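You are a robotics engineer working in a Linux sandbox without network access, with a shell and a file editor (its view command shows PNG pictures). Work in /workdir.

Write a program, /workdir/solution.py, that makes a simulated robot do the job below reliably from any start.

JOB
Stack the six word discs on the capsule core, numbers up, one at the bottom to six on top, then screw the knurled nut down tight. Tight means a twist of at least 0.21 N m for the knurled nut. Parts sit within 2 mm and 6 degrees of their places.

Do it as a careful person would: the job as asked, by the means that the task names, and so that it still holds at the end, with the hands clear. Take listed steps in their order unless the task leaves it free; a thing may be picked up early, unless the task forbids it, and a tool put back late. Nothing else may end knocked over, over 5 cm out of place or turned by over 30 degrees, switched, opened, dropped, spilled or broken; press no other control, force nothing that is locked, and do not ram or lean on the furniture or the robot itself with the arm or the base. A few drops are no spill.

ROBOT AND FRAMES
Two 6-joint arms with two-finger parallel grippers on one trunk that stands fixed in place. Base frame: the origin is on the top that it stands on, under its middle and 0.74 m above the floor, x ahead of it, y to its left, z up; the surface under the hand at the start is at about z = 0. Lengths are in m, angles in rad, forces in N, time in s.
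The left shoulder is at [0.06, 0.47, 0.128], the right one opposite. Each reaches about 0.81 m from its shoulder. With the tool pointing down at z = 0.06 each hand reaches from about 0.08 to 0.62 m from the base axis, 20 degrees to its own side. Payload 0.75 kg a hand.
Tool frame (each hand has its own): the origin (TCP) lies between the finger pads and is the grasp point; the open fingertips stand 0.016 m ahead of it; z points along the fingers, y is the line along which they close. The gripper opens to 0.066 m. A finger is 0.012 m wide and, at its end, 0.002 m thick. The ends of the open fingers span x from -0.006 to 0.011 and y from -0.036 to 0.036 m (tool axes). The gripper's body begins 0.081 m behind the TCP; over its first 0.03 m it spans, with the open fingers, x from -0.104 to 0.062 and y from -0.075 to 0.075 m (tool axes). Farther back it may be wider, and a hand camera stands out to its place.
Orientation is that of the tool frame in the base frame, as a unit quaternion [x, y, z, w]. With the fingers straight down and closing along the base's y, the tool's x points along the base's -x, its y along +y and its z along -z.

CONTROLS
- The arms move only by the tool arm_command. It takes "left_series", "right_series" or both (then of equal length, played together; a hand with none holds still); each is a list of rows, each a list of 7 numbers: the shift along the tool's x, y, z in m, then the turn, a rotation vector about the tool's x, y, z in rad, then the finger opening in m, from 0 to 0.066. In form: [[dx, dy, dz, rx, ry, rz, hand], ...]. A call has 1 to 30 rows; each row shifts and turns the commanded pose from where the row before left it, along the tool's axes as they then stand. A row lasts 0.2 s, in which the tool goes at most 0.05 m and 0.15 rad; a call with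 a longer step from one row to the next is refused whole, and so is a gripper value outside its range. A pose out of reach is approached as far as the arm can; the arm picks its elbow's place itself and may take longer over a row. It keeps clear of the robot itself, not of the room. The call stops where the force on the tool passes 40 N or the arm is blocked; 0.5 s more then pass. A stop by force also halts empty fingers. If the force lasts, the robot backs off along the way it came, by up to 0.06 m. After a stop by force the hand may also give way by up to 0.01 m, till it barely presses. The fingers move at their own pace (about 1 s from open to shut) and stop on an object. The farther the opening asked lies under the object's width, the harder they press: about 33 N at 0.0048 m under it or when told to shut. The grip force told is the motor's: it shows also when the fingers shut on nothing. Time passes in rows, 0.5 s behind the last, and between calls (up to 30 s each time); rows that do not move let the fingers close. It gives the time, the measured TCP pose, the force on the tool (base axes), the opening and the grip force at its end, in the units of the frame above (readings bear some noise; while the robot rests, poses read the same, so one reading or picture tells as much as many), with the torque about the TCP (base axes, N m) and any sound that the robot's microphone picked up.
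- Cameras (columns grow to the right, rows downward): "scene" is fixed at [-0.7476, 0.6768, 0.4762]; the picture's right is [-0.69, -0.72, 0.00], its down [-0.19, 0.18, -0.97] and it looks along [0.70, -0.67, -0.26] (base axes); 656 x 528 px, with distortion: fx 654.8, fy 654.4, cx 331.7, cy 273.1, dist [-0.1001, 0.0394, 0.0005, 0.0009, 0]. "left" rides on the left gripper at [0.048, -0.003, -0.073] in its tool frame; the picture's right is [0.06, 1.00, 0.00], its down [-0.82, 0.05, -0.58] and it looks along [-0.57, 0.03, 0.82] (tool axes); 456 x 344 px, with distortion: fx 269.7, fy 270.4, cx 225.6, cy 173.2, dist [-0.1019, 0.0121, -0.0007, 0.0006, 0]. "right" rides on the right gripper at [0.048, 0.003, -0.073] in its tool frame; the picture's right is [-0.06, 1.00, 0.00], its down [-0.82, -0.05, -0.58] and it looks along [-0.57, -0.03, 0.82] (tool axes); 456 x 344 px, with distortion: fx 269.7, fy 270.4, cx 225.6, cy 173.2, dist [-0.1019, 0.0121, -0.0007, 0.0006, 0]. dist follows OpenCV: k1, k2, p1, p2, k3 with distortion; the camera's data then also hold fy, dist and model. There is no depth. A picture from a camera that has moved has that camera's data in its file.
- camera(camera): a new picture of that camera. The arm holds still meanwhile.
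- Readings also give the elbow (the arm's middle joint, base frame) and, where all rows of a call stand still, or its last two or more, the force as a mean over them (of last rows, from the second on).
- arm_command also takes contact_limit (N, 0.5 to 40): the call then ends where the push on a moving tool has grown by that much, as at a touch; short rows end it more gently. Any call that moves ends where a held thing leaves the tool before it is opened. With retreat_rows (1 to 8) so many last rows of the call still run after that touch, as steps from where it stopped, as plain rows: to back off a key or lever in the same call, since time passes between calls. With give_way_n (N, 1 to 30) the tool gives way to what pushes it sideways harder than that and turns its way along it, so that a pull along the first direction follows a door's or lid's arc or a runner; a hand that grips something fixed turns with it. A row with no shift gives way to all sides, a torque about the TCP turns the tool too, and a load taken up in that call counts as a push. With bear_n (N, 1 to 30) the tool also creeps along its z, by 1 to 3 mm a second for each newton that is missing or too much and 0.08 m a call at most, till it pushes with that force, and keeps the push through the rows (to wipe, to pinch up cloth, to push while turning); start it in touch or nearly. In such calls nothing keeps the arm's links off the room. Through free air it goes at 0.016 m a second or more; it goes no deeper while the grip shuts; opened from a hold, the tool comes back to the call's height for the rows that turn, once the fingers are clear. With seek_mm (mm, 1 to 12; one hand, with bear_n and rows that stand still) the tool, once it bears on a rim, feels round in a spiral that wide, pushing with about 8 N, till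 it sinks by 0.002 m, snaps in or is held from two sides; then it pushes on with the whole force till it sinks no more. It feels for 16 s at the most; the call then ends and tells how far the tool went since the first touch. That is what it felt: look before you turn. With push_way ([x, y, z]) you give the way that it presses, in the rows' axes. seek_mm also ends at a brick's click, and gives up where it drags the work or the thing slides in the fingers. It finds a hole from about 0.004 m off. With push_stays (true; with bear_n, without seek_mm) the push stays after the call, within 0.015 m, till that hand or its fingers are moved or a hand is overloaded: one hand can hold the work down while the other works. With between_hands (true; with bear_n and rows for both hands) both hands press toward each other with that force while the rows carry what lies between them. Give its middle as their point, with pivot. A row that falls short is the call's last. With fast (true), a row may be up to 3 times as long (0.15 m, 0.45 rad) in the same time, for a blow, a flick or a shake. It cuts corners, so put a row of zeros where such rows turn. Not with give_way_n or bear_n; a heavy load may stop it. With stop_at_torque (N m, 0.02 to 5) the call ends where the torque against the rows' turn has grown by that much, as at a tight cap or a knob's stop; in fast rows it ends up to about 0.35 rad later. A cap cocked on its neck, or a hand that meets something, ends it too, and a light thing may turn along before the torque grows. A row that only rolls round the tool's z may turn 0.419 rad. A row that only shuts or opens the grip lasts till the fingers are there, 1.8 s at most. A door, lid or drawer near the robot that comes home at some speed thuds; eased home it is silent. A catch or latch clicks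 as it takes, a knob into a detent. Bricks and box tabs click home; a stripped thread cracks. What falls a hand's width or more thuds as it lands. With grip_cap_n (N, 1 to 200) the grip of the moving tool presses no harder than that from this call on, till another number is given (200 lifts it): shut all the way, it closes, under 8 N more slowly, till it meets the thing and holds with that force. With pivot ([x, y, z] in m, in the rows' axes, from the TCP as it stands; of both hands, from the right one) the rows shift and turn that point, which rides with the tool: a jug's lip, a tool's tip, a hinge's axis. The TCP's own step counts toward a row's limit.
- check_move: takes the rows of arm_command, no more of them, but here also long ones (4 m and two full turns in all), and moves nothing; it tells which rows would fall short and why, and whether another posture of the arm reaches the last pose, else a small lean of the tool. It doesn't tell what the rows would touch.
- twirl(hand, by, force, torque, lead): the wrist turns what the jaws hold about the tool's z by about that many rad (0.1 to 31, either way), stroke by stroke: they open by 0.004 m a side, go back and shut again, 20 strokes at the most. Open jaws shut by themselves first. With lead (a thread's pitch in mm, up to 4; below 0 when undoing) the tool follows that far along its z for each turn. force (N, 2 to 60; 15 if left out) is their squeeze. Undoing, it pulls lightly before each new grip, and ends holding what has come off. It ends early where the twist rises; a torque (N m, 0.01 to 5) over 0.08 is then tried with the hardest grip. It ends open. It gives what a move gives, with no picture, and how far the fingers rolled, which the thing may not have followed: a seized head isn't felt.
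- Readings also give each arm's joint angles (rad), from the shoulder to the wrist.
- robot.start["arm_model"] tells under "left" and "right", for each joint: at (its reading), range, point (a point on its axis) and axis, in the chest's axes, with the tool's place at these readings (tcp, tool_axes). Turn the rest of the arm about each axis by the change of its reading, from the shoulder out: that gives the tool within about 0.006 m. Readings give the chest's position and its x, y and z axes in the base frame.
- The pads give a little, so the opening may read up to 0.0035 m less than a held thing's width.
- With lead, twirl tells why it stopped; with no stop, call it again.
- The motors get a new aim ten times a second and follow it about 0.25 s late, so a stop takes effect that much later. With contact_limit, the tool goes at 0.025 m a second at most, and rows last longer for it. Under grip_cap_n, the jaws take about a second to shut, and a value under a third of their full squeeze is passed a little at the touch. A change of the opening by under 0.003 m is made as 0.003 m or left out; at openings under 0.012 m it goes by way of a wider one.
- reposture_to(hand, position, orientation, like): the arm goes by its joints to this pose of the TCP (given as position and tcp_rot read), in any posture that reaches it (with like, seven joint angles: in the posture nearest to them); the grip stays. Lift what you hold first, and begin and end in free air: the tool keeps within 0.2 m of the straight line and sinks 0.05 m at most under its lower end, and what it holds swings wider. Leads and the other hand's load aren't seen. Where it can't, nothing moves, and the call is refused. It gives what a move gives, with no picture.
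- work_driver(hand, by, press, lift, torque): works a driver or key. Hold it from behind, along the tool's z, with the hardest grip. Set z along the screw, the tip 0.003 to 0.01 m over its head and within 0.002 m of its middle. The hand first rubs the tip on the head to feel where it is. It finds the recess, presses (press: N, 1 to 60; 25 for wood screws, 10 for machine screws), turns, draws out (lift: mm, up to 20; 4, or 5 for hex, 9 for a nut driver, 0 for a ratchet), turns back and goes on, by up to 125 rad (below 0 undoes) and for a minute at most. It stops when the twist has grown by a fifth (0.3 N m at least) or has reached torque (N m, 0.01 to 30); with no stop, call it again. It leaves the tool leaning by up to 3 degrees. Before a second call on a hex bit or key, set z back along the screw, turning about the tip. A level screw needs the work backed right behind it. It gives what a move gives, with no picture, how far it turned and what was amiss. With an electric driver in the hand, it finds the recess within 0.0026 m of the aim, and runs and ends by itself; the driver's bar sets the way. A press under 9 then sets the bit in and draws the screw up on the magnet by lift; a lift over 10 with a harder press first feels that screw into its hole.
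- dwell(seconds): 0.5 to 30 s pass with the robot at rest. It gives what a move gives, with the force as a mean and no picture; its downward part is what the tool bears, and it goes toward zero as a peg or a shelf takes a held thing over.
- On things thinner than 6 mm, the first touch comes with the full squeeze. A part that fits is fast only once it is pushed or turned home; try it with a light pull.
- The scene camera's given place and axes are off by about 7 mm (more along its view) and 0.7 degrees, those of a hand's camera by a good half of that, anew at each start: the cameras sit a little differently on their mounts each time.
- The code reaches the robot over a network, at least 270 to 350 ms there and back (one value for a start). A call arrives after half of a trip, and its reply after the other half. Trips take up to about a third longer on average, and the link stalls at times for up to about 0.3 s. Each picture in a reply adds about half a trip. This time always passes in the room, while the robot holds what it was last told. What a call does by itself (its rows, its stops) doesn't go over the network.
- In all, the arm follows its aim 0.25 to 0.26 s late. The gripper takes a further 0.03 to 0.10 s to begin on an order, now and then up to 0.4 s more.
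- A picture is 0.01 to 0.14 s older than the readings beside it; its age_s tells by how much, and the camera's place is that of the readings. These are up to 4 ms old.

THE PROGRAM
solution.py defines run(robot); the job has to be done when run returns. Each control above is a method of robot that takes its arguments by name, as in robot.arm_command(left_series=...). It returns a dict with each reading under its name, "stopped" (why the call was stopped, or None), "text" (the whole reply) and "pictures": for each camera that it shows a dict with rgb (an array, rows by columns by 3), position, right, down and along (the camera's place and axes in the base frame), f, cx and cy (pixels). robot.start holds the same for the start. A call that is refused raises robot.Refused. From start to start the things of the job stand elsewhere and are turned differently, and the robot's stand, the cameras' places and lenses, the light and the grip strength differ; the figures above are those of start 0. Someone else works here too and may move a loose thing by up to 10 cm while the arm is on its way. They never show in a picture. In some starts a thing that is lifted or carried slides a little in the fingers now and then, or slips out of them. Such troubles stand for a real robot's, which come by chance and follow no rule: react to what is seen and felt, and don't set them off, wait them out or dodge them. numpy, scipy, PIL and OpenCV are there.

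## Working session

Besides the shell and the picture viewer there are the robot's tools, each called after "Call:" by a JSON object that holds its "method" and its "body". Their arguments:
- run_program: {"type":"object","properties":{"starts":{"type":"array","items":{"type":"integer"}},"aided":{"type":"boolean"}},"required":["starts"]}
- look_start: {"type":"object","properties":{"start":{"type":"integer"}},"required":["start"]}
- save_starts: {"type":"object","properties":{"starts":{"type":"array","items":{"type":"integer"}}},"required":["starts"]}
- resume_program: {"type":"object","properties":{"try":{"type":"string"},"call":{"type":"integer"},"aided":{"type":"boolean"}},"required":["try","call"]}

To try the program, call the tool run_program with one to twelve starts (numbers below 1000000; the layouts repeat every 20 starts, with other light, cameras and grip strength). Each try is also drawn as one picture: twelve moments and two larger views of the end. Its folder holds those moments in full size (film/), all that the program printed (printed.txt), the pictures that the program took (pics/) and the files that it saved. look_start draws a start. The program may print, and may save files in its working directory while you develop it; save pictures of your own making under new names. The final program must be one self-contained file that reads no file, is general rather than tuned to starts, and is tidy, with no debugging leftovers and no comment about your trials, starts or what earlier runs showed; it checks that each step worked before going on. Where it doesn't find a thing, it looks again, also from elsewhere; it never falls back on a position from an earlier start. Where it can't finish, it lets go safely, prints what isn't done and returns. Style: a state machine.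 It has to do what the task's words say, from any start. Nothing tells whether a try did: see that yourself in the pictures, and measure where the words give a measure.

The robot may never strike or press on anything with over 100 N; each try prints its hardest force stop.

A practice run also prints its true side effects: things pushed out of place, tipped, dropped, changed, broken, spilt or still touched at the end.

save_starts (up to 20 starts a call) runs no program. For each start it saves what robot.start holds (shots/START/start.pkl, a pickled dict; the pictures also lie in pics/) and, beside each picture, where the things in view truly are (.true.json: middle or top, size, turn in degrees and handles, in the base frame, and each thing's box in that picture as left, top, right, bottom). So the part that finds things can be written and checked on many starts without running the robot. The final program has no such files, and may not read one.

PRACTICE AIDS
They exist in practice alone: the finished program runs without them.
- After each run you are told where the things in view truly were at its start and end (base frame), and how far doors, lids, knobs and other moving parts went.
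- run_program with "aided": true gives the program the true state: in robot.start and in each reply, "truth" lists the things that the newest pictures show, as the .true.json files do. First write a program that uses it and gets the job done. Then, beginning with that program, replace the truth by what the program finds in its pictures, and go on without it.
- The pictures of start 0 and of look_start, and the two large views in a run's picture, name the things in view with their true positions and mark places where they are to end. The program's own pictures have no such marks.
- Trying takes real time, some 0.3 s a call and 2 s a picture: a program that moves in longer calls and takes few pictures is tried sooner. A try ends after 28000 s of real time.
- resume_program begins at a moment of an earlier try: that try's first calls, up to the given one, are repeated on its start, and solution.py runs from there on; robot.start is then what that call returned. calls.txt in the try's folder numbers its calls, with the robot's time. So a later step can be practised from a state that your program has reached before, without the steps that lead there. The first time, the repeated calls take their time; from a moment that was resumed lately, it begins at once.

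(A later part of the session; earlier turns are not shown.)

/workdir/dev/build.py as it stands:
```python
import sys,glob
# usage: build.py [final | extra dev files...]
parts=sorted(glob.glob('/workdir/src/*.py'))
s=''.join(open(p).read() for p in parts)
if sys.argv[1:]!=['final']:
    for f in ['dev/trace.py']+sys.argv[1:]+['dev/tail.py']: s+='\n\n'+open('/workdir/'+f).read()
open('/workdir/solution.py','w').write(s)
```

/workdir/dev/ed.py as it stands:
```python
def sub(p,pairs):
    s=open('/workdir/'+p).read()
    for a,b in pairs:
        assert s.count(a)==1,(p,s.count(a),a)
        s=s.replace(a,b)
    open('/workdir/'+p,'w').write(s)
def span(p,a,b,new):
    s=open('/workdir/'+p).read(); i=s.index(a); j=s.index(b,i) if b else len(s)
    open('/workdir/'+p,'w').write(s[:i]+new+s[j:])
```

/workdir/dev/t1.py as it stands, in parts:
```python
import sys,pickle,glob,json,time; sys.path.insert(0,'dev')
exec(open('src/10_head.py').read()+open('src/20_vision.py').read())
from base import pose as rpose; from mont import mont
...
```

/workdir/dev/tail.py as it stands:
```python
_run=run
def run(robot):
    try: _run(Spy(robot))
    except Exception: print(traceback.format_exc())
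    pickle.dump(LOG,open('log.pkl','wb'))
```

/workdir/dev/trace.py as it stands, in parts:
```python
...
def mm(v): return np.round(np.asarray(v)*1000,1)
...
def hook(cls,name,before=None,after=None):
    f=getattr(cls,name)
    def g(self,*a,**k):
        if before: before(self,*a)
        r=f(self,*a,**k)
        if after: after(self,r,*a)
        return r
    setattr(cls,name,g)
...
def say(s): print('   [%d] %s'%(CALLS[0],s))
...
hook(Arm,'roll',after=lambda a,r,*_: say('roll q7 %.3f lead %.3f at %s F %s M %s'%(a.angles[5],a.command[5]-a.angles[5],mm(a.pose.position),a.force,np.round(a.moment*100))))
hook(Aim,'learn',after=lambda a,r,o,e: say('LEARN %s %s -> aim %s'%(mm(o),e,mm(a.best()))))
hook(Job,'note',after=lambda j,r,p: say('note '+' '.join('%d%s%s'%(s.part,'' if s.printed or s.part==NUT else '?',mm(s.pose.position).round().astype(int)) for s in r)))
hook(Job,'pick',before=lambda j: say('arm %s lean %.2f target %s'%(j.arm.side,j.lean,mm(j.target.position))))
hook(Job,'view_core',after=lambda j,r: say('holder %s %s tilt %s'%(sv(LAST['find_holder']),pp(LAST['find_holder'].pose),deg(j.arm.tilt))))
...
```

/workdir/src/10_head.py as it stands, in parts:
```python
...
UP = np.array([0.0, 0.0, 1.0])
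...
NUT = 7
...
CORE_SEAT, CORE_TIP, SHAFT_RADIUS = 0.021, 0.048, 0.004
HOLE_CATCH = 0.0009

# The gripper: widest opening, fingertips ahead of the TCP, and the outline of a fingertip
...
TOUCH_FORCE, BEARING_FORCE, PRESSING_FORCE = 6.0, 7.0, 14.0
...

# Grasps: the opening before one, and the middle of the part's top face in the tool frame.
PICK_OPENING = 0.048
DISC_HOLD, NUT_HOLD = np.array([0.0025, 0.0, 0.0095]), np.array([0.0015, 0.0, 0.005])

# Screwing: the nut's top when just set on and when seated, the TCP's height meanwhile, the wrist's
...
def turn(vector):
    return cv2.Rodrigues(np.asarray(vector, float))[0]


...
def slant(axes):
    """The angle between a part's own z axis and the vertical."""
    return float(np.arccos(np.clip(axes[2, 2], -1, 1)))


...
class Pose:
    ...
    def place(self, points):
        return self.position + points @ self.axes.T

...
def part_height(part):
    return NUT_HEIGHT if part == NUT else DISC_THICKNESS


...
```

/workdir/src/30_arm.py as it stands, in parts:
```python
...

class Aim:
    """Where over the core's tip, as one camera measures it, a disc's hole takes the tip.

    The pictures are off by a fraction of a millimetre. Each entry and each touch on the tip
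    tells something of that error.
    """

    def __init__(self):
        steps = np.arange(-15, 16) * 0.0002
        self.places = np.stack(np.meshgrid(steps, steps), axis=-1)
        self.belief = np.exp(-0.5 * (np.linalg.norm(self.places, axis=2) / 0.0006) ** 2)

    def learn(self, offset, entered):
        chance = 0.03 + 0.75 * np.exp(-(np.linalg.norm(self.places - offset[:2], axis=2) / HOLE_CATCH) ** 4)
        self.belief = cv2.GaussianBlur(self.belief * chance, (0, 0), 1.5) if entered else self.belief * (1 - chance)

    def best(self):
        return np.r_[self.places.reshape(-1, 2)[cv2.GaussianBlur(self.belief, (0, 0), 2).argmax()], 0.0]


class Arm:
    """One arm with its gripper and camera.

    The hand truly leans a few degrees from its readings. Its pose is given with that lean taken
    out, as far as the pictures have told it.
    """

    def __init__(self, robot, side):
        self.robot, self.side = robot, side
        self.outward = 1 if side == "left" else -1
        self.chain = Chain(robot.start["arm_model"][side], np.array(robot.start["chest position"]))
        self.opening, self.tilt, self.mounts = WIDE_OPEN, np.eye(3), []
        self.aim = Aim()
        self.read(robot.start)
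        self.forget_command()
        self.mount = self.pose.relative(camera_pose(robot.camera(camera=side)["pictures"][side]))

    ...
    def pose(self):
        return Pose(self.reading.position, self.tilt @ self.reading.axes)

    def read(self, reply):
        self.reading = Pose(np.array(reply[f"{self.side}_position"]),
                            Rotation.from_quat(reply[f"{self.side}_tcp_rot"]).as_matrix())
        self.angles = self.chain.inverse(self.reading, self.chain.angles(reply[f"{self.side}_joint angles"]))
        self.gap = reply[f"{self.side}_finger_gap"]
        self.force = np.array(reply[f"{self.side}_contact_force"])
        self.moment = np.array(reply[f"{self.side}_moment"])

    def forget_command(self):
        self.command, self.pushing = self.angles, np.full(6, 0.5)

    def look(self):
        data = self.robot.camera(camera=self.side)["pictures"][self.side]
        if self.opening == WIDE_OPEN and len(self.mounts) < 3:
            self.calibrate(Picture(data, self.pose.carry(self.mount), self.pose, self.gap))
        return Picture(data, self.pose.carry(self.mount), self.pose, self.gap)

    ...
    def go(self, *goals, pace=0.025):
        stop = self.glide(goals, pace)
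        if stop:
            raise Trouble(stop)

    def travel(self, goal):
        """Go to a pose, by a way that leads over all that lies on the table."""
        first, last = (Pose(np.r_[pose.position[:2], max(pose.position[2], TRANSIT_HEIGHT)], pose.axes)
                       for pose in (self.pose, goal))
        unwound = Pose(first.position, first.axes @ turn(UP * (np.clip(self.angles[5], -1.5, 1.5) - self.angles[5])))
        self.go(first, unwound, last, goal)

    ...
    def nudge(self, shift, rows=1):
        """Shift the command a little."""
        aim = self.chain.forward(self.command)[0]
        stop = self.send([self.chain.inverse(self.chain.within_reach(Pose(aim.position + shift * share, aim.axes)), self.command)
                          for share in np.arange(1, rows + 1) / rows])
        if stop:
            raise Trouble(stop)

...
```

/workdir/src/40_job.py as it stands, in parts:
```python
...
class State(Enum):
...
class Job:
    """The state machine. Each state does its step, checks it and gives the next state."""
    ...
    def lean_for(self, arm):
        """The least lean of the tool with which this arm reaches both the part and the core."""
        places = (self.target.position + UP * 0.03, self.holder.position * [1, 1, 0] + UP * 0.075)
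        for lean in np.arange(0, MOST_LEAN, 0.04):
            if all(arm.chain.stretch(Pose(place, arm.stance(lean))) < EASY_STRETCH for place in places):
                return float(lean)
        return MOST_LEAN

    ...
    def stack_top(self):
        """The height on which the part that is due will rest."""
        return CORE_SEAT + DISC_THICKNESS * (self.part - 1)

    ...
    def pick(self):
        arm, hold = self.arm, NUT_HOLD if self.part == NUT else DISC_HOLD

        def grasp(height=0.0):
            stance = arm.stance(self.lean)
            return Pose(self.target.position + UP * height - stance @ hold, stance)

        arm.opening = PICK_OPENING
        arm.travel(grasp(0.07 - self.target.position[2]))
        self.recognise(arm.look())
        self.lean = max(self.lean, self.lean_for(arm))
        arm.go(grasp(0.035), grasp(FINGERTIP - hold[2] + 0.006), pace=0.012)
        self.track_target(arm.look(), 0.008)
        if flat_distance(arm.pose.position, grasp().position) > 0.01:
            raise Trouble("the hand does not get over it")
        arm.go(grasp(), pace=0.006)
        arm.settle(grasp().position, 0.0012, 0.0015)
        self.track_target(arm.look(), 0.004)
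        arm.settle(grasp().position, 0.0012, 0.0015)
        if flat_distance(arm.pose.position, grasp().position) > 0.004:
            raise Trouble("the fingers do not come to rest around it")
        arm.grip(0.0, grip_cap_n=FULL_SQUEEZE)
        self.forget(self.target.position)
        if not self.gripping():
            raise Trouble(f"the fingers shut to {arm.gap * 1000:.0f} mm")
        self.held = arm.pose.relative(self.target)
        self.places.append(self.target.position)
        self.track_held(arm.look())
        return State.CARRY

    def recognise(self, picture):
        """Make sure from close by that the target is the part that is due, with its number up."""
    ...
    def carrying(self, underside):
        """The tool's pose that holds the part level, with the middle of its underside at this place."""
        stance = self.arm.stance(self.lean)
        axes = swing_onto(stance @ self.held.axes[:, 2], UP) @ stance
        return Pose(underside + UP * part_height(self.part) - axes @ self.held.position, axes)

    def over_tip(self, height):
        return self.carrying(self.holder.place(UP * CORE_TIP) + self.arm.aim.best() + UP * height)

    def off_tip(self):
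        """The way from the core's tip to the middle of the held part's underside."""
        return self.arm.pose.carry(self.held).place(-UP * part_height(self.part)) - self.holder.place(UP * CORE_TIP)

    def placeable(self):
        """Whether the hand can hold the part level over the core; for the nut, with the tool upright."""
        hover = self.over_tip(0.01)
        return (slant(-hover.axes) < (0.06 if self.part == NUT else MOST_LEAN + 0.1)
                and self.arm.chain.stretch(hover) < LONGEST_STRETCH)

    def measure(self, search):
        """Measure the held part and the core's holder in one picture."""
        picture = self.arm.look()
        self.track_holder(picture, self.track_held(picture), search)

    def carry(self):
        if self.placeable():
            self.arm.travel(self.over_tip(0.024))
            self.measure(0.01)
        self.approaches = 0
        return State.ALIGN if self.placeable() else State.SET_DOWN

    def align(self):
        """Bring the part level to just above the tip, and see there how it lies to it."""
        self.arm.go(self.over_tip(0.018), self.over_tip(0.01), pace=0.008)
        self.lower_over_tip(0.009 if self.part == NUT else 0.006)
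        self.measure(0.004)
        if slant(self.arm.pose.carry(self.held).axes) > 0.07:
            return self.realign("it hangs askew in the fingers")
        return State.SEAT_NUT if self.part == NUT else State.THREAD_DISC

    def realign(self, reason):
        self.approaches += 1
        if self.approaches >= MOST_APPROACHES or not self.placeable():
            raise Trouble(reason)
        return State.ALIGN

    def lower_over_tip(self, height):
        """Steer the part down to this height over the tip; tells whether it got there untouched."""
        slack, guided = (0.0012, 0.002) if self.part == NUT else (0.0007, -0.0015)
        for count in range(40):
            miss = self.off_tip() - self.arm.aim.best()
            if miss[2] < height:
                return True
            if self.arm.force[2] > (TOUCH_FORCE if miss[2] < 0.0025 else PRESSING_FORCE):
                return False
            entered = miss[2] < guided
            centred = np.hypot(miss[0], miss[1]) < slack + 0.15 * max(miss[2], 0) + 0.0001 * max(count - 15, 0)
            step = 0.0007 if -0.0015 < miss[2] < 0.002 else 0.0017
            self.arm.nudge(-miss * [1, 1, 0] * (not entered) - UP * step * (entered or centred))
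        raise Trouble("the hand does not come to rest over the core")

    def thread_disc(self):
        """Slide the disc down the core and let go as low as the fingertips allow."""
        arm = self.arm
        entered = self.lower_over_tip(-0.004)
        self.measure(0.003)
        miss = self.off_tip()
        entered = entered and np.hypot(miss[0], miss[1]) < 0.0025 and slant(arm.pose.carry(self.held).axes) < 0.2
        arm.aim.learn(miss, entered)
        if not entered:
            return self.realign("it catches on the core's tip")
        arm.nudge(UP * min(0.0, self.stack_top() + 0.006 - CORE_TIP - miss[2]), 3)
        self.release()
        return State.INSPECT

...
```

```bash
cd /workdir && cat > dev/s2.py <<'EOF'
import sys,re,glob,numpy as np
np.set_printoptions(precision=1,suppress=True,linewidth=200)
def nums(s): return [float(x) for x in re.findall(r'-?\d+\.?\d*',s)]
for f in sorted(sum([glob.glob('/workdir/runs/%s*/printed.txt'%a) for a in sys.argv[1:]],[])):
    st=None; print(f.split('/')[3]); aim=[0,0]
    for l in open(f):
        if l.startswith('=='):
            st=l.split()[1]; part=int(l.split()[3]); E=[]
        elif st=='THREAD_DISC':
            if '  e [' in l: E.append(nums(l.split('e ')[1]))
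            if 'LEARN' in l:
                E=np.array(E); near=E[:-1][(E[:-1,2]<1.2)&(E[:-1,2]>-1.2)]
                ok='True' in l
                if not ok or '-a' in sys.argv: print('  ',part,l.split()[0],'ok  ' if ok else 'FAIL','aim',aim,'start',E[0,:3],'n',len(E),' '.join('%.1f,%.1f,%.1f'%tuple(e[:3]) for e in near[:6]),'| end',E[-2,:3],E[-1,:3],'Fz',E[-1,5])
                aim=nums(l.split('aim')[1])[:2]
EOF
python dev/s2.py 024
```

```text
024_start54
   1 [38] FAIL aim [0, 0] start [-0.4 -0.5  4.7] n 6 0.8,-0.0,0.4 0.8,-0.1,0.2 | end [ 0.8 -0.1  0.2] [ 0.9 -0.   0.3] Fz 7.9
   2 [86] FAIL aim [0.2, -1.0] start [0.6 0.3 3.9] n 6 1.5,-2.6,1.1 1.3,-2.6,0.2 | end [ 1.3 -2.6  0.2] [ 1.7 -2.6  0.2] Fz 6.8
   2 [103] FAIL aim [0.2, -1.0] start [-1.5 -0.1  4.5] n 14 0.2,0.4,-0.9 0.5,-0.3,0.2 0.9,-1.5,1.0 -0.1,-1.2,0.3 -0.1,-1.2,0.3 -0.1,-1.2,0.3 | end [-0.1 -1.2  0.3] [ 0.1 -1.1  0.7] Fz 6.1
   3 [162] FAIL aim [-0.2, -0.4] start [-0.1  0.   4.4] n 14 0.2,0.1,1.1 0.2,0.2,0.9 0.3,-0.1,0.8 0.1,-0.1,-0.1 0.1,-0.2,-0.2 0.2,-0.4,-0.4 | end [ 0.1 -0.8 -0.5] [ 0.4 -0.8 -0.5] Fz 6.2
   3 [177] FAIL aim [-0.4, -0.2] start [0.8 0.7 6. ] n 11 -1.1,-0.7,1.0 -1.2,-0.6,0.5 -1.2,-0.6,0.5 -1.1,-0.6,0.5 -1.1,-0.6,0.5 -1.1,-0.7,0.5 | end [-1.1 -0.6  0.5] [-0.9 -0.8  0.4] Fz 6.2
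   3 [200] FAIL aim [-0.4, 0.0] start [0.5 2.3 5.8] n 21 -1.3,-0.2,0.7 -1.3,-0.2,0.7 -1.2,-0.2,0.6 -1.2,-0.2,0.6 -1.1,-0.2,0.6 -1.0,-0.2,0.6 | end [ 2.2  1.5 -4.8] [ 2.4  0.9 -5.3] Fz 4.5
024_start55
   1 [39] FAIL aim [0, 0] start [0.1 0.7 5.5] n 9 0.6,-1.7,0.5 0.3,-0.6,0.6 0.3,-0.5,0.4 | end [ 0.3 -0.5  0.4] [ 0.1 -0.4  0.3] Fz 6.9
   1 [42] FAIL aim [-0.2, 0.4] start [-0.8  2.7  0.2] n 2 -0.8,2.7,0.2 | end [-0.8  2.7  0.2] [-0.8  2.8  0.1] Fz 13.4
   5 [186] FAIL aim [-0.4, 1.6] start [-0.1  1.   4.9] n 5  | end [-0.6  2.3 -4.5] [-0.4  3.  -5.8] Fz 1.3
024_start56
   5 [185] FAIL aim [-0.6, 1.0] start [0.2 1.4 4.6] n 11 -0.8,1.6,0.1 -0.7,1.4,0.2 -0.7,1.4,0.4 -0.5,1.1,-0.8 | end [-0.8  1.7 -4.5] [-0.9  1.7 -2.5] Fz 0.7
   5 [220] FAIL aim [-0.6, 0.6] start [-6.4 -1.4  2. ] n 9 -4.1,-0.2,-0.5 -0.5,0.0,-0.8 -0.1,0.3,-0.6 -0.0,0.4,-0.5 0.2,0.5,-0.8 0.2,0.6,-0.9 | end [ 0.2  0.6 -0.9] [0.4 1.  0.5] Fz 6.6
   5 [231] FAIL aim [0.0, -0.2] start [0.4 0.7 5.4] n 6 -0.4,0.2,0.4 -0.3,0.4,0.3 | end [-0.3  0.4  0.3] [0.4 0.5 0.2] Fz 7.8
   5 [242] FAIL aim [-0.2, -0.4] start [ 0.2 -2.7  5.3] n 9 -0.6,0.9,0.7 -0.7,0.8,0.5 -0.7,0.6,0.2 | end [-0.7  0.6  0.2] [-0.   0.5  0.2] Fz 6.4
024_start57
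024_start59
   1 [58] FAIL aim [0, 0] start [-0.1  0.6  5.3] n 27 -0.4,0.3,1.0 -0.4,0.3,1.1 -0.1,-0.3,0.5 -0.1,-0.2,0.5 -0.2,-0.0,0.5 -0.2,0.1,0.5 | end [ 0.3 -0.2 -0.4] [ 0.3 -0.7 -0.3] Fz 8.0
024_start71
   1 [61] FAIL aim [0, 0] start [0.5 0.3 4.4] n 21 0.1,0.5,0.6 0.0,0.5,0.6 -0.1,0.5,0.7 -0.3,0.3,0.9 -0.0,-0.4,1.0 -0.1,-0.4,1.1 | end [ 0.1 -0.3 -0.3] [-0.1 -0.3 -0.5] Fz 6.3
   4 [167] FAIL aim [-0.4, 1.0] start [0.7 1.2 3.6] n 10 -1.3,1.4,-0.6 -1.4,1.4,-0.9 -1.4,1.3,-0.6 -0.9,0.4,-0.7 -0.8,0.2,-0.3 -0.4,-0.5,-0.4 | end [-0.2 -0.4 -0.7] [ 0.  -0.6  0.2] Fz 7.6
   5 [213] FAIL aim [-0.4, 0.8] start [0.9 0.5 5.3] n 9 -0.1,0.5,0.9 -0.1,0.5,0.6 -0.1,0.5,0.4 -0.1,0.7,0.2 | end [-0.1  0.7  0.2] [0.3 0.6 0.2] Fz 8.9
   6 [270] FAIL aim [0.0, -0.2] start [ 1.2 -0.3  3.5] n 12 0.3,-1.7,0.2 -0.1,-1.7,-0.5 0.7,0.9,-1.1 | end [ 0.7  0.9 -1.1] [1.3 1.8 0.2] Fz 6.6
   6 [283] FAIL aim [0.0, -0.2] start [-1.8 -0.7  5.3] n 12 0.4,0.4,1.0 0.6,0.4,1.0 0.6,0.3,0.8 0.2,-0.4,-0.1 0.2,-0.3,-0.1 0.2,-0.3,-0.1 | end [ 0.2 -0.3 -0.1] [0.5 0.3 0.1] Fz 7.0
```

```bash
cd /workdir && cat > dev/s3.py <<'EOF'
import sys,re,glob,numpy as np,cv2
np.set_printoptions(precision=2,suppress=True,linewidth=200)
def nums(s): return [float(x) for x in re.findall(r'-?\d+\.?\d*',s)]
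R=[]
for fi,f in enumerate(sorted(sum([glob.glob('/workdir/runs/%s*/printed.txt'%a) for a in sys.argv[1:]],[]))):
    st=None; first=True
    for l in open(f):
        if l.startswith('== '):
            st=l.split()[1]; part=int(l.split()[3]); E=[]
            if st=='CARRY': first=True
        elif ' arm ' in l and 'lean' in l: arm=l.split()[2]
        elif st=='THREAD_DISC':
            if '  e [' in l: E.append(nums(l.split('e ')[1]))
            if 'LEARN' in l:
                E=np.array(E); k=np.argmax(E[:-1,2]<0.6) if (E[:-1,2]<0.6).any() else len(E)-2
                ok=E[-1,2]<-3
                # clean entry: no sample with a stall near the tip
                R.append((fi,arm=='left',part,ok,*E[k,:2],first,E[-1,0],E[-1,1],len(E))); first=False
R=np.array(R,float); print(len(R),R[:,3].mean())
r=np.hypot(R[:,4],R[:,5])
for lo,hi in((0,.3),(.3,.6),(.6,.9),(.9,1.3),(1.3,9)):
    m=(r>=lo)&(r<hi); print(lo,hi,m.sum(),R[m,3].mean().round(2))
for a in(1,0):
    for ok in(1,0):
        m=(R[:,1]==a)&(R[:,3]==ok); print('left' if a else 'right',ok,m.sum(),'at tip',R[m,4:6].mean(0),R[m,4:6].std(0),'after',R[m,7:9].mean(0),R[m,7:9].std(0))
print('first',R[R[:,6]==1,3].mean(),'later',R[R[:,6]==0,3].mean())
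im=np.full((500,1000,3),255,np.uint8)
for a in(0,1):
    c=(250+500*(1-a),250)
    for rr in(0.5,1,2): cv2.circle(im,c,int(rr*90),(200,200,200),1)
    for x in R[R[:,1]==a]: cv2.circle(im,(int(c[0]+x[4]*90+np.random.randn()*2),int(c[1]-x[5]*90+np.random.randn()*2)),4,(0,160,0) if x[3] else (0,0,255),-1 if x[6] else 1)
cv2.imwrite('/workdir/dev/m.png',im)
EOF
python dev/s3.py 019 020 021 023 024
```

```text
180 0.7444444444444445
0 0.3 19 0.68
0.3 0.6 47 0.81
0.6 0.9 30 0.73
0.9 1.3 40 0.78
1.3 9 44 0.68
left 1 93 at tip [-0.28  0.72] [0.52 0.67] after [-0.21  0.7 ] [0.57 1.01]
left 0 30 at tip [ 0.15 -0.21] [0.72 1.06] after [ 0.32 -0.51] [0.65 1.04]
right 1 41 at tip [-0.03 -0.24] [0.49 0.51] after [0.06 0.02] [0.39 0.67]
right 0 16 at tip [-0.17  0.  ] [1.14 0.67] after [0.3  0.69] [0.48 0.6 ]
first 0.7703703703703704 later 0.6666666666666666
```

View /workdir/dev/m.png

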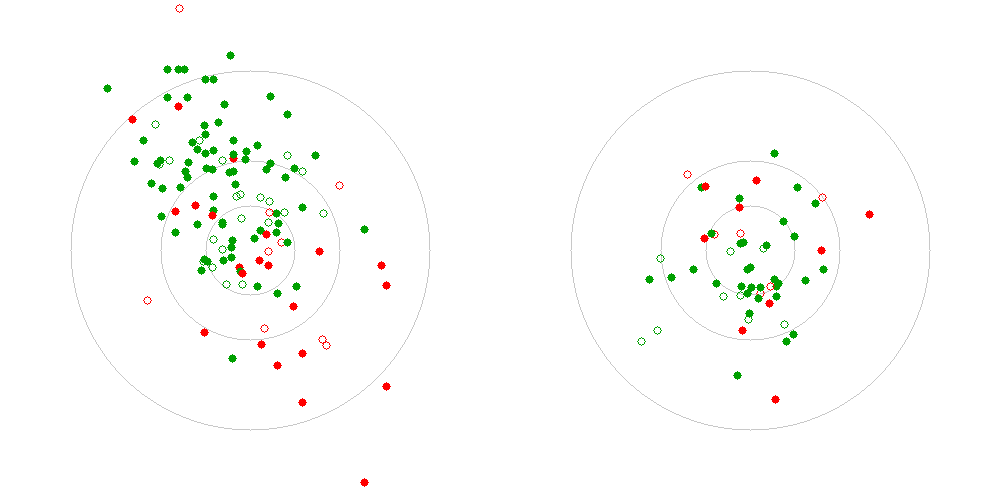

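```bash
cd /workdir && cat > dev/s4.py <<'EOF'
exec(open('/workdir/dev/s3.py').read().split("r=np.hypot")[0])
g=np.arange(-15,16)*.2; X,Y=np.meshgrid(g,g)
from itertools import product
for a in (1,0):
  best=[]
  for mx,my,s,C,b in product((-.6,-.4,-.2,0,.2,.4),np.arange(-1.2,1.5,.2),(.15,.3,.5),(.9,1.2,1.5,1.8),(.85,.95)):
    ll=0
    for fi in set(R[R[:,1]==a,0]):
        P=np.exp(-.5*((X-mx)**2+(Y-my)**2)/s**2); P/=P.sum()
        for x in R[(R[:,1]==a)&(R[:,0]==fi)]:
            c=.08+(b-.08)*np.exp(-(np.hypot(X-x[4],Y-x[5])/C)**4); P=P*(c if x[3] else 1-c)
        ll+=np.log(P.sum())
    best.append((ll,mx,my,s,C,b))
  print(np.array(sorted(best)[::-1][:6]))
EOF
python dev/s4.py 019 020 021 023 024
```

```text
180 0.7444444444444445
[[-48.6   -0.2    1.2    0.15   1.8    0.95]
 [-48.7   -0.4    1.2    0.15   1.8    0.95]
 [-48.74  -0.2    1.2    0.3    1.8    0.95]
 [-48.75  -0.4    1.2    0.3    1.8    0.95]
 [-49.    -0.4    1.     0.3    1.8    0.95]
 [-49.22  -0.4    1.     0.15   1.8    0.95]]
[[-30.01  -0.2   -0.8    0.15   1.8    0.85]
 [-30.06  -0.4   -0.6    0.3    1.8    0.85]
 [-30.09  -0.4   -0.8    0.15   1.8    0.85]
 [-30.1   -0.2   -0.8    0.3    1.8    0.85]
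 [-30.13  -0.4   -0.8    0.3    1.8    0.85]
 [-30.14  -0.4   -0.6    0.15   1.8    0.85]]
```

```bash
cd /workdir && for d in runs/021* runs/023* runs/024*; do awk '/ arm .* lean/{a=$3} /== ALIGN part 7/{g=1} g&&/\] held/{h=$0} /== SEAT_NUT/{f=1;n=0;first=""} /== RUN_DOWN|== TIGHTEN|== RECOVER/{if(f){sub(/.*held/,"",h); sub(/.* e /,"",first); sub(/.* e /,"",last); sub(/F.*/,"",first); print substr(FILENAME,6,11),a,n,first,"->",last,h;exit}} f&&/  e \[/{n++; if(first=="")first=$0; last=$0}' $d/printed.txt; done
```

```text
021_start41 right 56 [ 0.2 -0.6  3.1]  -> [-1.1  1.6  8.8] F [ 0.5  3.9 40.1]  s0.96 v0.62 [ 3.6 -0.7 -4.4] ax [0.8 0.8]
021_start42 left 3 [-0.1 -0.7  2.1]  -> [-0.3 -0.4  1.8] F [ 2.9 -5.6  9. ]  s0.98 v0.70 [2.2 0.  4.8] ax [ 0.3 -0.2]
021_start43 right 6 [0.3 0.1 3.2]  -> [-0.4 -0.2  1. ] F [0.8 2.9 6.2]  s0.98 v0.72 [3.3 0.1 4.9] ax [ 0.2 -0.4]
021_start44 right 13 [ 0.2 -0.7  4.7]  -> [ 0.4  0.4 -0.3] F [3.4 4.2 6.2]  s0.88 v0.68 [1.3 0.1 3.6] ax [0.1 0.4]
021_start46 right 7 [-0.4 -0.2  4.3]  -> [-0.1  0.3  0.3] F [2.7 6.6 6.2]  s0.89 v0.68 [ 2.9 -0.2  6.7] ax [ 1.1 -0. ]
021_start48 right 7 [-0.1 -0.2  4.1]  -> [-0.2  0.2 -1.9] F [0.  0.  6.1]  s0.84 v0.75 [0.7 0.2 8.9] ax [0.6 1. ]
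023_start41 right 10 [-0.6  0.2  7.3]  -> [ 0.  -0.3  0.8] F [0.6 1.8 8.3]  s0.97 v0.69 [ 0.6 -0.   2.6] ax [ 0.2 -0.1]
023_start48 right 14 [ 0.1 -0.   6.1]  -> [ 0.1 -0.3  0.6] F [2.  5.1 8.8]  s0.83 v0.73 [2.1 0.1 5.9] ax [0.9 0.8]
023_start49 right 8 [-0.1 -0.9  6.3]  -> [ 0.2 -0.5  0.5] F [-0.2 -0.6  6.8]  s0.97 v0.68 [ 1.3 -0.1  2.9] ax [0.6 0.3]
023_start50 right 9 [ 0.1 -0.3  5.8]  -> [-0.6  0.3 -1.4] F [1.  1.4 6.1]  s0.90 v0.69 [ 1.2 -0.1  4.4] ax [-0.1  0.2]
023_start51 right 10 [ 0.5 -0.3  7.9]  -> [ 0.4  0.3 -0.5] F [3.4 3.8 8.1]  s0.82 v0.69 [ 0.8 -0.1  4.5] ax [0.3 0.7]
023_start52 right 8 [-0.2  0.1  6.7]  -> [-0.2 -0.1 -1. ] F [-1.  -1.4  6.5]  s0.94 v0.71 [ 1.6 -0.3  5.8] ax [0.3 0.4]
024_start54 right 12 [-1.  -1.6  2.1]  -> [0.1 2.2 1.6] F [ 3.4 10.7  8.9]  s0.95 v0.65 [ 2.5 -0.   1.4] ax [ 0.6 -0. ]
024_start55 right 9 [ 0.2 -0.2  7.2]  -> [-0.5 -1.4  0.2] F [0.7 0.7 6.8]  s0.80 v0.70 [1.7 0.1 3.6] ax [-0.  -0.1]
024_start56 right 8 [ 1.5 -0.4  6.2]  -> [-0.8 -0.8  0.4] F [ 0.4 -0.2  6.6]  s0.90 v0.68 [2.4 0.1 2.2] ax [0.5 0. ]
024_start57 right 10 [2.7 0.5 8.4]  -> [-0.2 -0.1 -0.7] F [-0.2 -0.7  7.5]  s0.95 v0.74 [0.5 0.2 8.1] ax [0.2 0.7]
024_start59 right 6 [ 1.4 -1.3  7.5]  -> [-0.5  0.2  0.9] F [1.7 1.6 9.4]  s0.89 v0.65 [2.8 0.1 1.6] ax [-0.2 -0.2]
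024_start71 right 8 [ 0.6 -0.1  8.5]  -> [-0.4 -0.5  1. ] F [ 2.8  2.9 11. ]  s0.91 v0.67 [ 1.2 -0.1  2. ] ax [0.1 0.3]
```

```bash
cd /workdir && awk '/== THREAD_DISC part 5/{f=1} f&&n++<62' runs/024_start56/printed.txt | cut -c1-140
```

```text
== THREAD_DISC part 5 [175] t 234.6 cpu 13
   [175]     e [0.2 1.4 4.6] F [  5.7 -12.1   0.7]
   [176]     e [-0.5  0.6  4. ] F [ 5.  -9.8  1.4]
   [177]     e [-0.8  1.6  0.1] F [  7.3 -14.1   1.6]
   [178]     e [-0.7  1.4  0.2] F [ 0.1  0.2 -2.2]
   [179]     e [-0.7  1.4  0.4] F [ 0.1 -1.5  0.2]
   [180]     e [-0.3  0.2  2.3] F [-3.2  7.3 -2.1]
   [181]     e [-0.2 -0.   2.4] F [ 4.  -6.   1.1]
   [182]     e [-0.5  1.1 -0.8] F [  5.3 -10.5   1.1]
   [183]     e [-0.8  1.7 -3.8] F [  6.3 -12.1   0.8]
   [184]     e [-0.8  1.7 -4.5] F [  5.4 -11.9   0.7]
   [185] held s0.79 v0.79 [4.  0.1 8.7] ax [13.6 -1.4]
   [185] holder s0.93 v0.50 [290.8 -39.9  -0.1] ax [0. 0.]
   [185]     e [-0.9  1.7 -2.5] F [  5.4 -11.9   0.7]
   [185] LEARN [-0.9  1.7 -2.5] False -> aim [-0.6  0.6  0. ]
THREAD_DISC, disc 5: it catches on the core's tip
== RECOVER part 5 [185] t 244.3 cpu 14
== CARRY part 5 [185] t 244.3 cpu 14
== SET_DOWN part 5 [185] t 244.3 cpu 14
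   [186] l -> [200.2 -46.   30.4] err [-0.3 -0.9 -1.1] [ 0.3 -0.4 -0.1] F [-1.9  4.4  1.5] gap 28.8
   [187] l -> [200.2 -46.   14.4] err [3.  3.2 3.8] [-0.  -0.   1.1] F [  4.4 -13.8   5.7] gap 28.8
   [189] settle False miss [3.4 1.6 7.7] F [  2.9 -10.2   9.4]
   [190] grip 66 gap 64.8 force 0.0 at [190.1 -46.5  18.7]
== FIND_PART part 5 [190] t 254.7 cpu 14
   [191] l -> [240. 380. 220.] err [ 4.8  3.6 -5.7] [ 0.4  0.4 -0.7] F [ 3.3 -1.9  0.9] gap 65.7
   [192] r -> [ 200. -110.  170.] err [-1.6  3.2  0.8] [-0.3 -1.   0.2] F [-1.6 -5.3 -1.3] gap 66.0
   [193] right mount [ 43.3   6.9 -70.7] n1
   [193] note 6[210 115   2] 5[220 -51  -6]
   [194] r -> [200. -40. 170.] err [-0.8 -1.  -1. ] [ 0.   0.3 -0.2] F [-3.3 -7.2 -2.3] gap 66.0
   [195] right mount [ 43.3   6.9 -70.7] n2
   [195] note 6[212 118   2] 5[220 -50  -6]
   [196] r -> [290.8 -89.9 130. ] err [ 2.3 -0.3  0.3] [ 0.2 -0.   0. ] F [ 0.3 -0.1  2.5] gap 66.0
   [197] right mount [ 43.3   6.9 -70.8] n3
   [197] holder s0.95 v0.78 [302.4 -55.   -7.2] ax [-3.8  3.7] tilt [3.7 3.8 0. ]
   [197] note 5[199 -43 -15]
   [197] arm right lean 0.00 target [220.3 -50.2  -5.8]
== PICK part 5 [197] t 270.9 cpu 16
   [198] r -> [220.3 -47.7  79.5] err [-2.2  0.8  0.1] [-0.2 -0.3  0.4] F [0.2 0.2 2.7] gap 48.0
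   [199] note 5[204 -42  -2]
   [199] recognised [203.6 -42.4  -2.3] ax [-0.1 -0.2]
   [200] r -> [203.6 -39.9  19.7] err [2.2 0.3 1.1] [ 0.1 -0.2  0.4] F [0.5 1.8 3.5] gap 48.0
   [201] target s0.86 v1.00 [200.5 -44.2  -1.2] ax [-2.1 -2.4] tool [ 4.6  5.4 22. ] ax [2.4 1.9]
   [202] r -> [200.5 -41.7   8.3] err [3.3 0.6 4.7] [ 0.3 -0.4 -0.5] F [-0.6 -0.1 15. ] gap 47.7
   [202] settle False miss [3.3 0.6 4.7] F [-0.6 -0.1 15. ]
   [203] target s0.90 v1.00 [200.1 -44.8  -0.8] ax [-2.1 -2.4] tool [ 3.7  3.8 13.7] ax [2.1 1.6]
   [203] settle False miss [3.7 1.2 4.3] F [-0.6 -0.1 15. ]
   [204] grip 0 gap 28.5 force 27.2 at [211.8 -41.6  12.8]
   [205] held s0.55 v0.79 [-1.8  5.1 16.7] ax [-19.4  -0.2]
== CARRY part 5 [205] t 282.9 cpu 18
   [206] r -> [298.4 -53.5  85.3] err [-10.1   1.9  -6.3] [-0.2  1.6  0.7] F [0.6 0.4 1.7] gap 28.5
   [207] held s0.84 v0.81 [ 2.6 -0.1 13.7] ax [3.3 0.5]
   [207] holder s0.82 v0.55 [286.9 -45.9  -6.8] ax [0. 0.]
== ALIGN part 5 [207] t 287.6 cpu 18
   [208] r -> [286.9 -42.4  67.8] err [-0.5  0.1  1.1] [-0.2 -0.4  0.2] F [ 0.  -0.2  2.7] gap 28.5
   [208]     e [-0.4  0.1 11.1] F [ 0.  -0.2  2.7]
   [209]     e [-0.2  0.8  8.5] F [1.5 0.  3.3]
   [210]     e [-0.5  0.4  7. ] F [0.4 0.7 1.8]
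   [211]     e [-0.2  0.7  5.8] F [1.3 0.3 1.8]
   [212] held s0.78 v0.80 [ 3.  -0.  12.9] ax [1.4 1.1]
   [212] holder s0.77 v0.55 [293.  -44.2  -2. ] ax [0. 0.]
== THREAD_DISC part 5 [212] t 294.1 cpu 18
   [212]     e [-6.4 -1.4  2. ] F [1.3 0.3 1.8]
```

```bash
cd /workdir && cat > /tmp/e4.py <<'EOF'
exec(open('dev/ed.py').read())
span('src/30_arm.py','class Aim:','class Arm:','')
sub('src/30_arm.py',[("        self.aim = Aim()\n","")])
sub('src/10_head.py',[("HOLE_CATCH = 0.0009\n",""),
('''# Grasps: the opening before one, and the middle of the part's top face in the tool frame.
PICK_OPENING = 0.048
DISC_HOLD, NUT_HOLD = np.array([0.0025, 0.0, 0.0095]), np.array([0.0015, 0.0, 0.005])
''','''# Grasps: the opening before one, and the middle of the part's top face in the tool frame, for a
# disc on its post, a disc flat on the table and the nut. A held disc looks nearer to the camera than
# it is, by this much in the base frame for the left hand.
PICK_OPENING = 0.048
POST_HOLD, TABLE_HOLD, NUT_HOLD = np.array([[0.0025, 0.0, 0.0095], [0.0025, 0.0, 0.012], [0.0015, 0.0, 0.005]])
DISC_OFFSET = np.array([-0.0003, 0.0009, 0.0])
''')])
sub('src/40_job.py',[
('''        arm, hold = self.arm, NUT_HOLD if self.part == NUT else DISC_HOLD

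        def grasp(height=0.0):
            stance = arm.stance(self.lean)
            return Pose(self.target.position + UP * height - stance @ hold, stance)

        arm.opening = PICK_OPENING
        arm.travel(grasp(0.07 - self.target.position[2]))
        self.recognise(arm.look())
        self.lean = max(self.lean, self.lean_for(arm))
''','''        arm, hold = self.arm, NUT_HOLD if self.part == NUT else POST_HOLD

        def grasp(height=0.0):
            stance = arm.stance(self.lean)
            return Pose(self.target.position + UP * height - stance @ hold, stance)

        arm.opening = PICK_OPENING
        arm.travel(grasp(0.07 - self.target.position[2]))
        self.recognise(arm.look())
        self.lean = max(self.lean, self.lean_for(arm))
        if self.part != NUT and self.target.position[2] < self.holder.position[2] + 0.011:
            hold = TABLE_HOLD
'''),
('''    def over_tip(self, height):
        return self.carrying(self.holder.place(UP * CORE_TIP) + self.arm.aim.best() + UP * height)

    def off_tip(self):
        """The way from the core's tip to the middle of the held part's underside."""
        return self.arm.pose.carry(self.held).place(-UP * part_height(self.part)) - self.holder.place(UP * CORE_TIP)
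''','''    def aim(self):
        """Where the part's underside is to meet the core's tip; each failed approach tries farther aside."""
        offset = DISC_OFFSET * [1, self.arm.outward, 1] * (self.part != NUT)
        aside = turn(UP * 2.4 * self.approaches) @ [0.00015 * self.approaches, 0, 0]
        return self.holder.place(UP * CORE_TIP) + offset + aside

    def over_tip(self, height):
        return self.carrying(self.aim() + UP * height)

    def off_tip(self):
        """The way from the core's tip to the middle of the held part's underside."""
        return self.arm.pose.carry(self.held).place(-UP * part_height(self.part)) - self.aim()
'''),
('''        if self.placeable():
            self.arm.travel(self.over_tip(0.024))
            self.measure(0.01)
        self.approaches = 0
''','''        self.approaches = 0
        if self.placeable():
            self.arm.travel(self.over_tip(0.026))
            self.measure(0.015)
'''),
('''        self.arm.go(self.over_tip(0.018), self.over_tip(0.01), pace=0.008)
        self.lower_over_tip(0.009 if self.part == NUT else 0.006)
        self.measure(0.004)
''','''        self.arm.go(self.over_tip(0.022), self.over_tip(0.015), pace=0.008)
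        for height in (0.013, 0.009) if self.part == NUT else (0.011, 0.006):
            self.lower_over_tip(height)
            self.measure(0.008)
        if np.linalg.norm(self.off_tip()[:2]) > 0.003:
            return self.realign("the hand does not keep it over the core")
'''),
("miss = self.off_tip() - self.arm.aim.best()\n","miss = self.off_tip()\n"),
('''        entered = self.lower_over_tip(-0.004)
        self.measure(0.003)
        miss = self.off_tip()
        entered = entered and np.hypot(miss[0], miss[1]) < 0.0025 and slant(arm.pose.carry(self.held).axes) < 0.2
        arm.aim.learn(miss, entered)
        if not entered:
            return self.realign("it catches on the core's tip")
        arm.nudge(UP * min(0.0, self.stack_top() + 0.006 - CORE_TIP - miss[2]), 3)
''','''        self.lower_over_tip(-0.004)
        self.measure(0.004)
        miss = self.off_tip()
        if miss[2] > -0.003 or np.linalg.norm(miss[:2]) > 0.006 or slant(arm.pose.carry(self.held).axes) > 0.2:
            return self.realign("it catches on the core's tip")
        arm.nudge(UP * min(self.stack_top() + 0.006 - CORE_TIP, miss[2]) - miss, 3)
'''),
('''        """Steer the part down to this height over the tip; tells whether it got there untouched."""
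''','''        """Steer the part down until it is at this height over the tip, or touches."""
'''),
('''            if miss[2] < height:
                return True
            if self.arm.force[2] > (TOUCH_FORCE if miss[2] < 0.0025 else PRESSING_FORCE):
                return False
''','''            if miss[2] < height or self.arm.force[2] > (TOUCH_FORCE if miss[2] < 0.0025 else PRESSING_FORCE):
                return
'''),
])
sub('dev/trace.py',[("hook(Aim,'learn',after=lambda a,r,o,e: say('LEARN %s %s -> aim %s'%(mm(o),e,mm(a.best()))))\n","hook(Job,'thread_disc',after=lambda j,r: say('LEARN [0 0 0] %s -> aim [0 0 0]'%(r==State.INSPECT)))\n"),
("hook(Job,'pick',before","hook(Job,'realign',before=lambda j,r: say('realign '+r))\nhook(Job,'pick',before")])
EOF
python /tmp/e4.py; grep -n "aim\b\|Aim\|DISC_HOLD" src/*.py | grep -v "30_arm"; python dev/build.py; python -c "import ast;ast.parse(open('solution.py').read())"; cat dev/mkres.py dev/p11.py
```

```text
src/40_job.py:266:    def aim(self):
src/40_job.py:273:        return self.carrying(self.aim() + UP * height)
src/40_job.py:277:        return self.arm.pose.carry(self.held).place(-UP * part_height(self.part)) - self.aim()
# usage: mkres.py RUN CALL  -> dev/res.py with the state needed to resume
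import sys,pickle,numpy as np
run,call=sys.argv[1],int(sys.argv[2])
L=pickle.load(open(f'/workdir/runs/{run}/log.pkl','rb'))
st=L[0][1]
hold=[x for x in L if x[0]=='state' and x[3]<=call and x[4]][-1]
looks={s:[x for x in L if x[0]=='look' and x[1]==s and x[-1]<=call] for s in('left','right')}
out=f"MODEL={st['arm_model']!r}\nHOLDER=({hold[4][0].tolist()},{hold[4][1].tolist()})\nPART={hold[2]}\nMOUNT={{}}\n"
for s,l in looks.items():
    (cp,ca),(tp,ta)=l[-1][3]
    out+=f"MOUNT['{s}']=({((cp-tp)@ta).tolist()},{(ta.T@ca).tolist()})\n"
out+='''
def resumed(robot,side='right'):
    robot.start=dict(robot.start); robot.start.setdefault('arm_model',MODEL); robot.start.setdefault('chest position',[0,0,.128])
    j=Job(robot); j.arms=[Arm(robot,s) for s in('left','right')]
    for a in j.arms: a.mount=Pose(*map(np.array,MOUNT[a.side])); a.mounts=[a.mount.position]*3
    j.arm=j.arms[side=='right']; j.holder=Pose(*map(np.array,HOLDER)); j.part=PART
    return j
def rel():
    T={t['name']:t for t in TRUTH['now'] or []}
    return 'nut-core %s core %s'%(T['knurled nut']['yaw']-T['capsule core']['yaw'],T['capsule core']['yaw']) if 'knurled nut' in T and 'capsule core' in T else str(list(T))
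'''
open('/workdir/dev/res.py','w').write(out)
def run(robot):
    j=resumed(robot); a=j.arm; a.opening=0.0; VERBOSE[0]=False
    def T():
        a.look(); t={t['name']:np.array(t['centre']) for t in TRUTH['now']}
        return t['knurled nut'],t['capsule core']
    offs=[]
    def where(tag):
        n,c=T(); offs.append(n-a.pose.position); est=a.pose.position+np.mean(offs,axis=0)-[.285,-.05,.055]
        print(tag,'underside from tip',mm(est),truth(),a.force)
    where('start')
    def to(dx,dy,dz):
        g=np.array([.285+dx,-.05+dy,.055+dz])-np.mean(offs,axis=0)
        a.settle(g,.0004,.0005); where('%s'%mm([dx,dy,dz]))
    for dz in(.02,.016,.012,.008,.005): to(.005,0,dz)
    for dx in(.005,.004,.0035,.003,.0025,.002,.0015,.001,0): to(dx,0,.0015)
    # pull test and lowering
    for dz in(.003,.001,-.001): to(0,0,dz)
```

```bash
cd /workdir && cat > dev/p12.py <<'EOF'
PLAN={}
_play=Arm.play
def play(self,rows,**o):
    j=LAST.get('job')
    if j and LAST.get('carry') and j.part in PLAN and self.opening==0 and len(rows)>3:
        k=max(1,int(round(len(rows)*PLAN.pop(j.part))))
        _play(self,rows[:k],**o)
        _play(self,[[0.]*6+[0.04]]); _play(self,[[0.]*6+[0.]]); self.forget_command()
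        print('DROP of',j.part,'at',mm(self.pose.position),'call',CALLS[0])
        return 'the held thing left the tool'
    return _play(self,rows,**o)
Arm.play=play
_carry=Job.carry
def carry(self):
    LAST['job']=self; LAST['carry']=True
    try: return _carry(self)
    finally: LAST['carry']=False
Job.carry=carry
_run0=run
def run(robot):
    rng=np.random.default_rng(int(abs(robot.start['left_position'][1])*1e4))
    for p in range(1,8): PLAN[p]=float(rng.choice([.3,.4,.5,.6,.7,.8,1.]))
    print('PLAN',PLAN)
    _run0(robot)
EOF
python dev/build.py dev/p12.py
```

```text
(no output)
```

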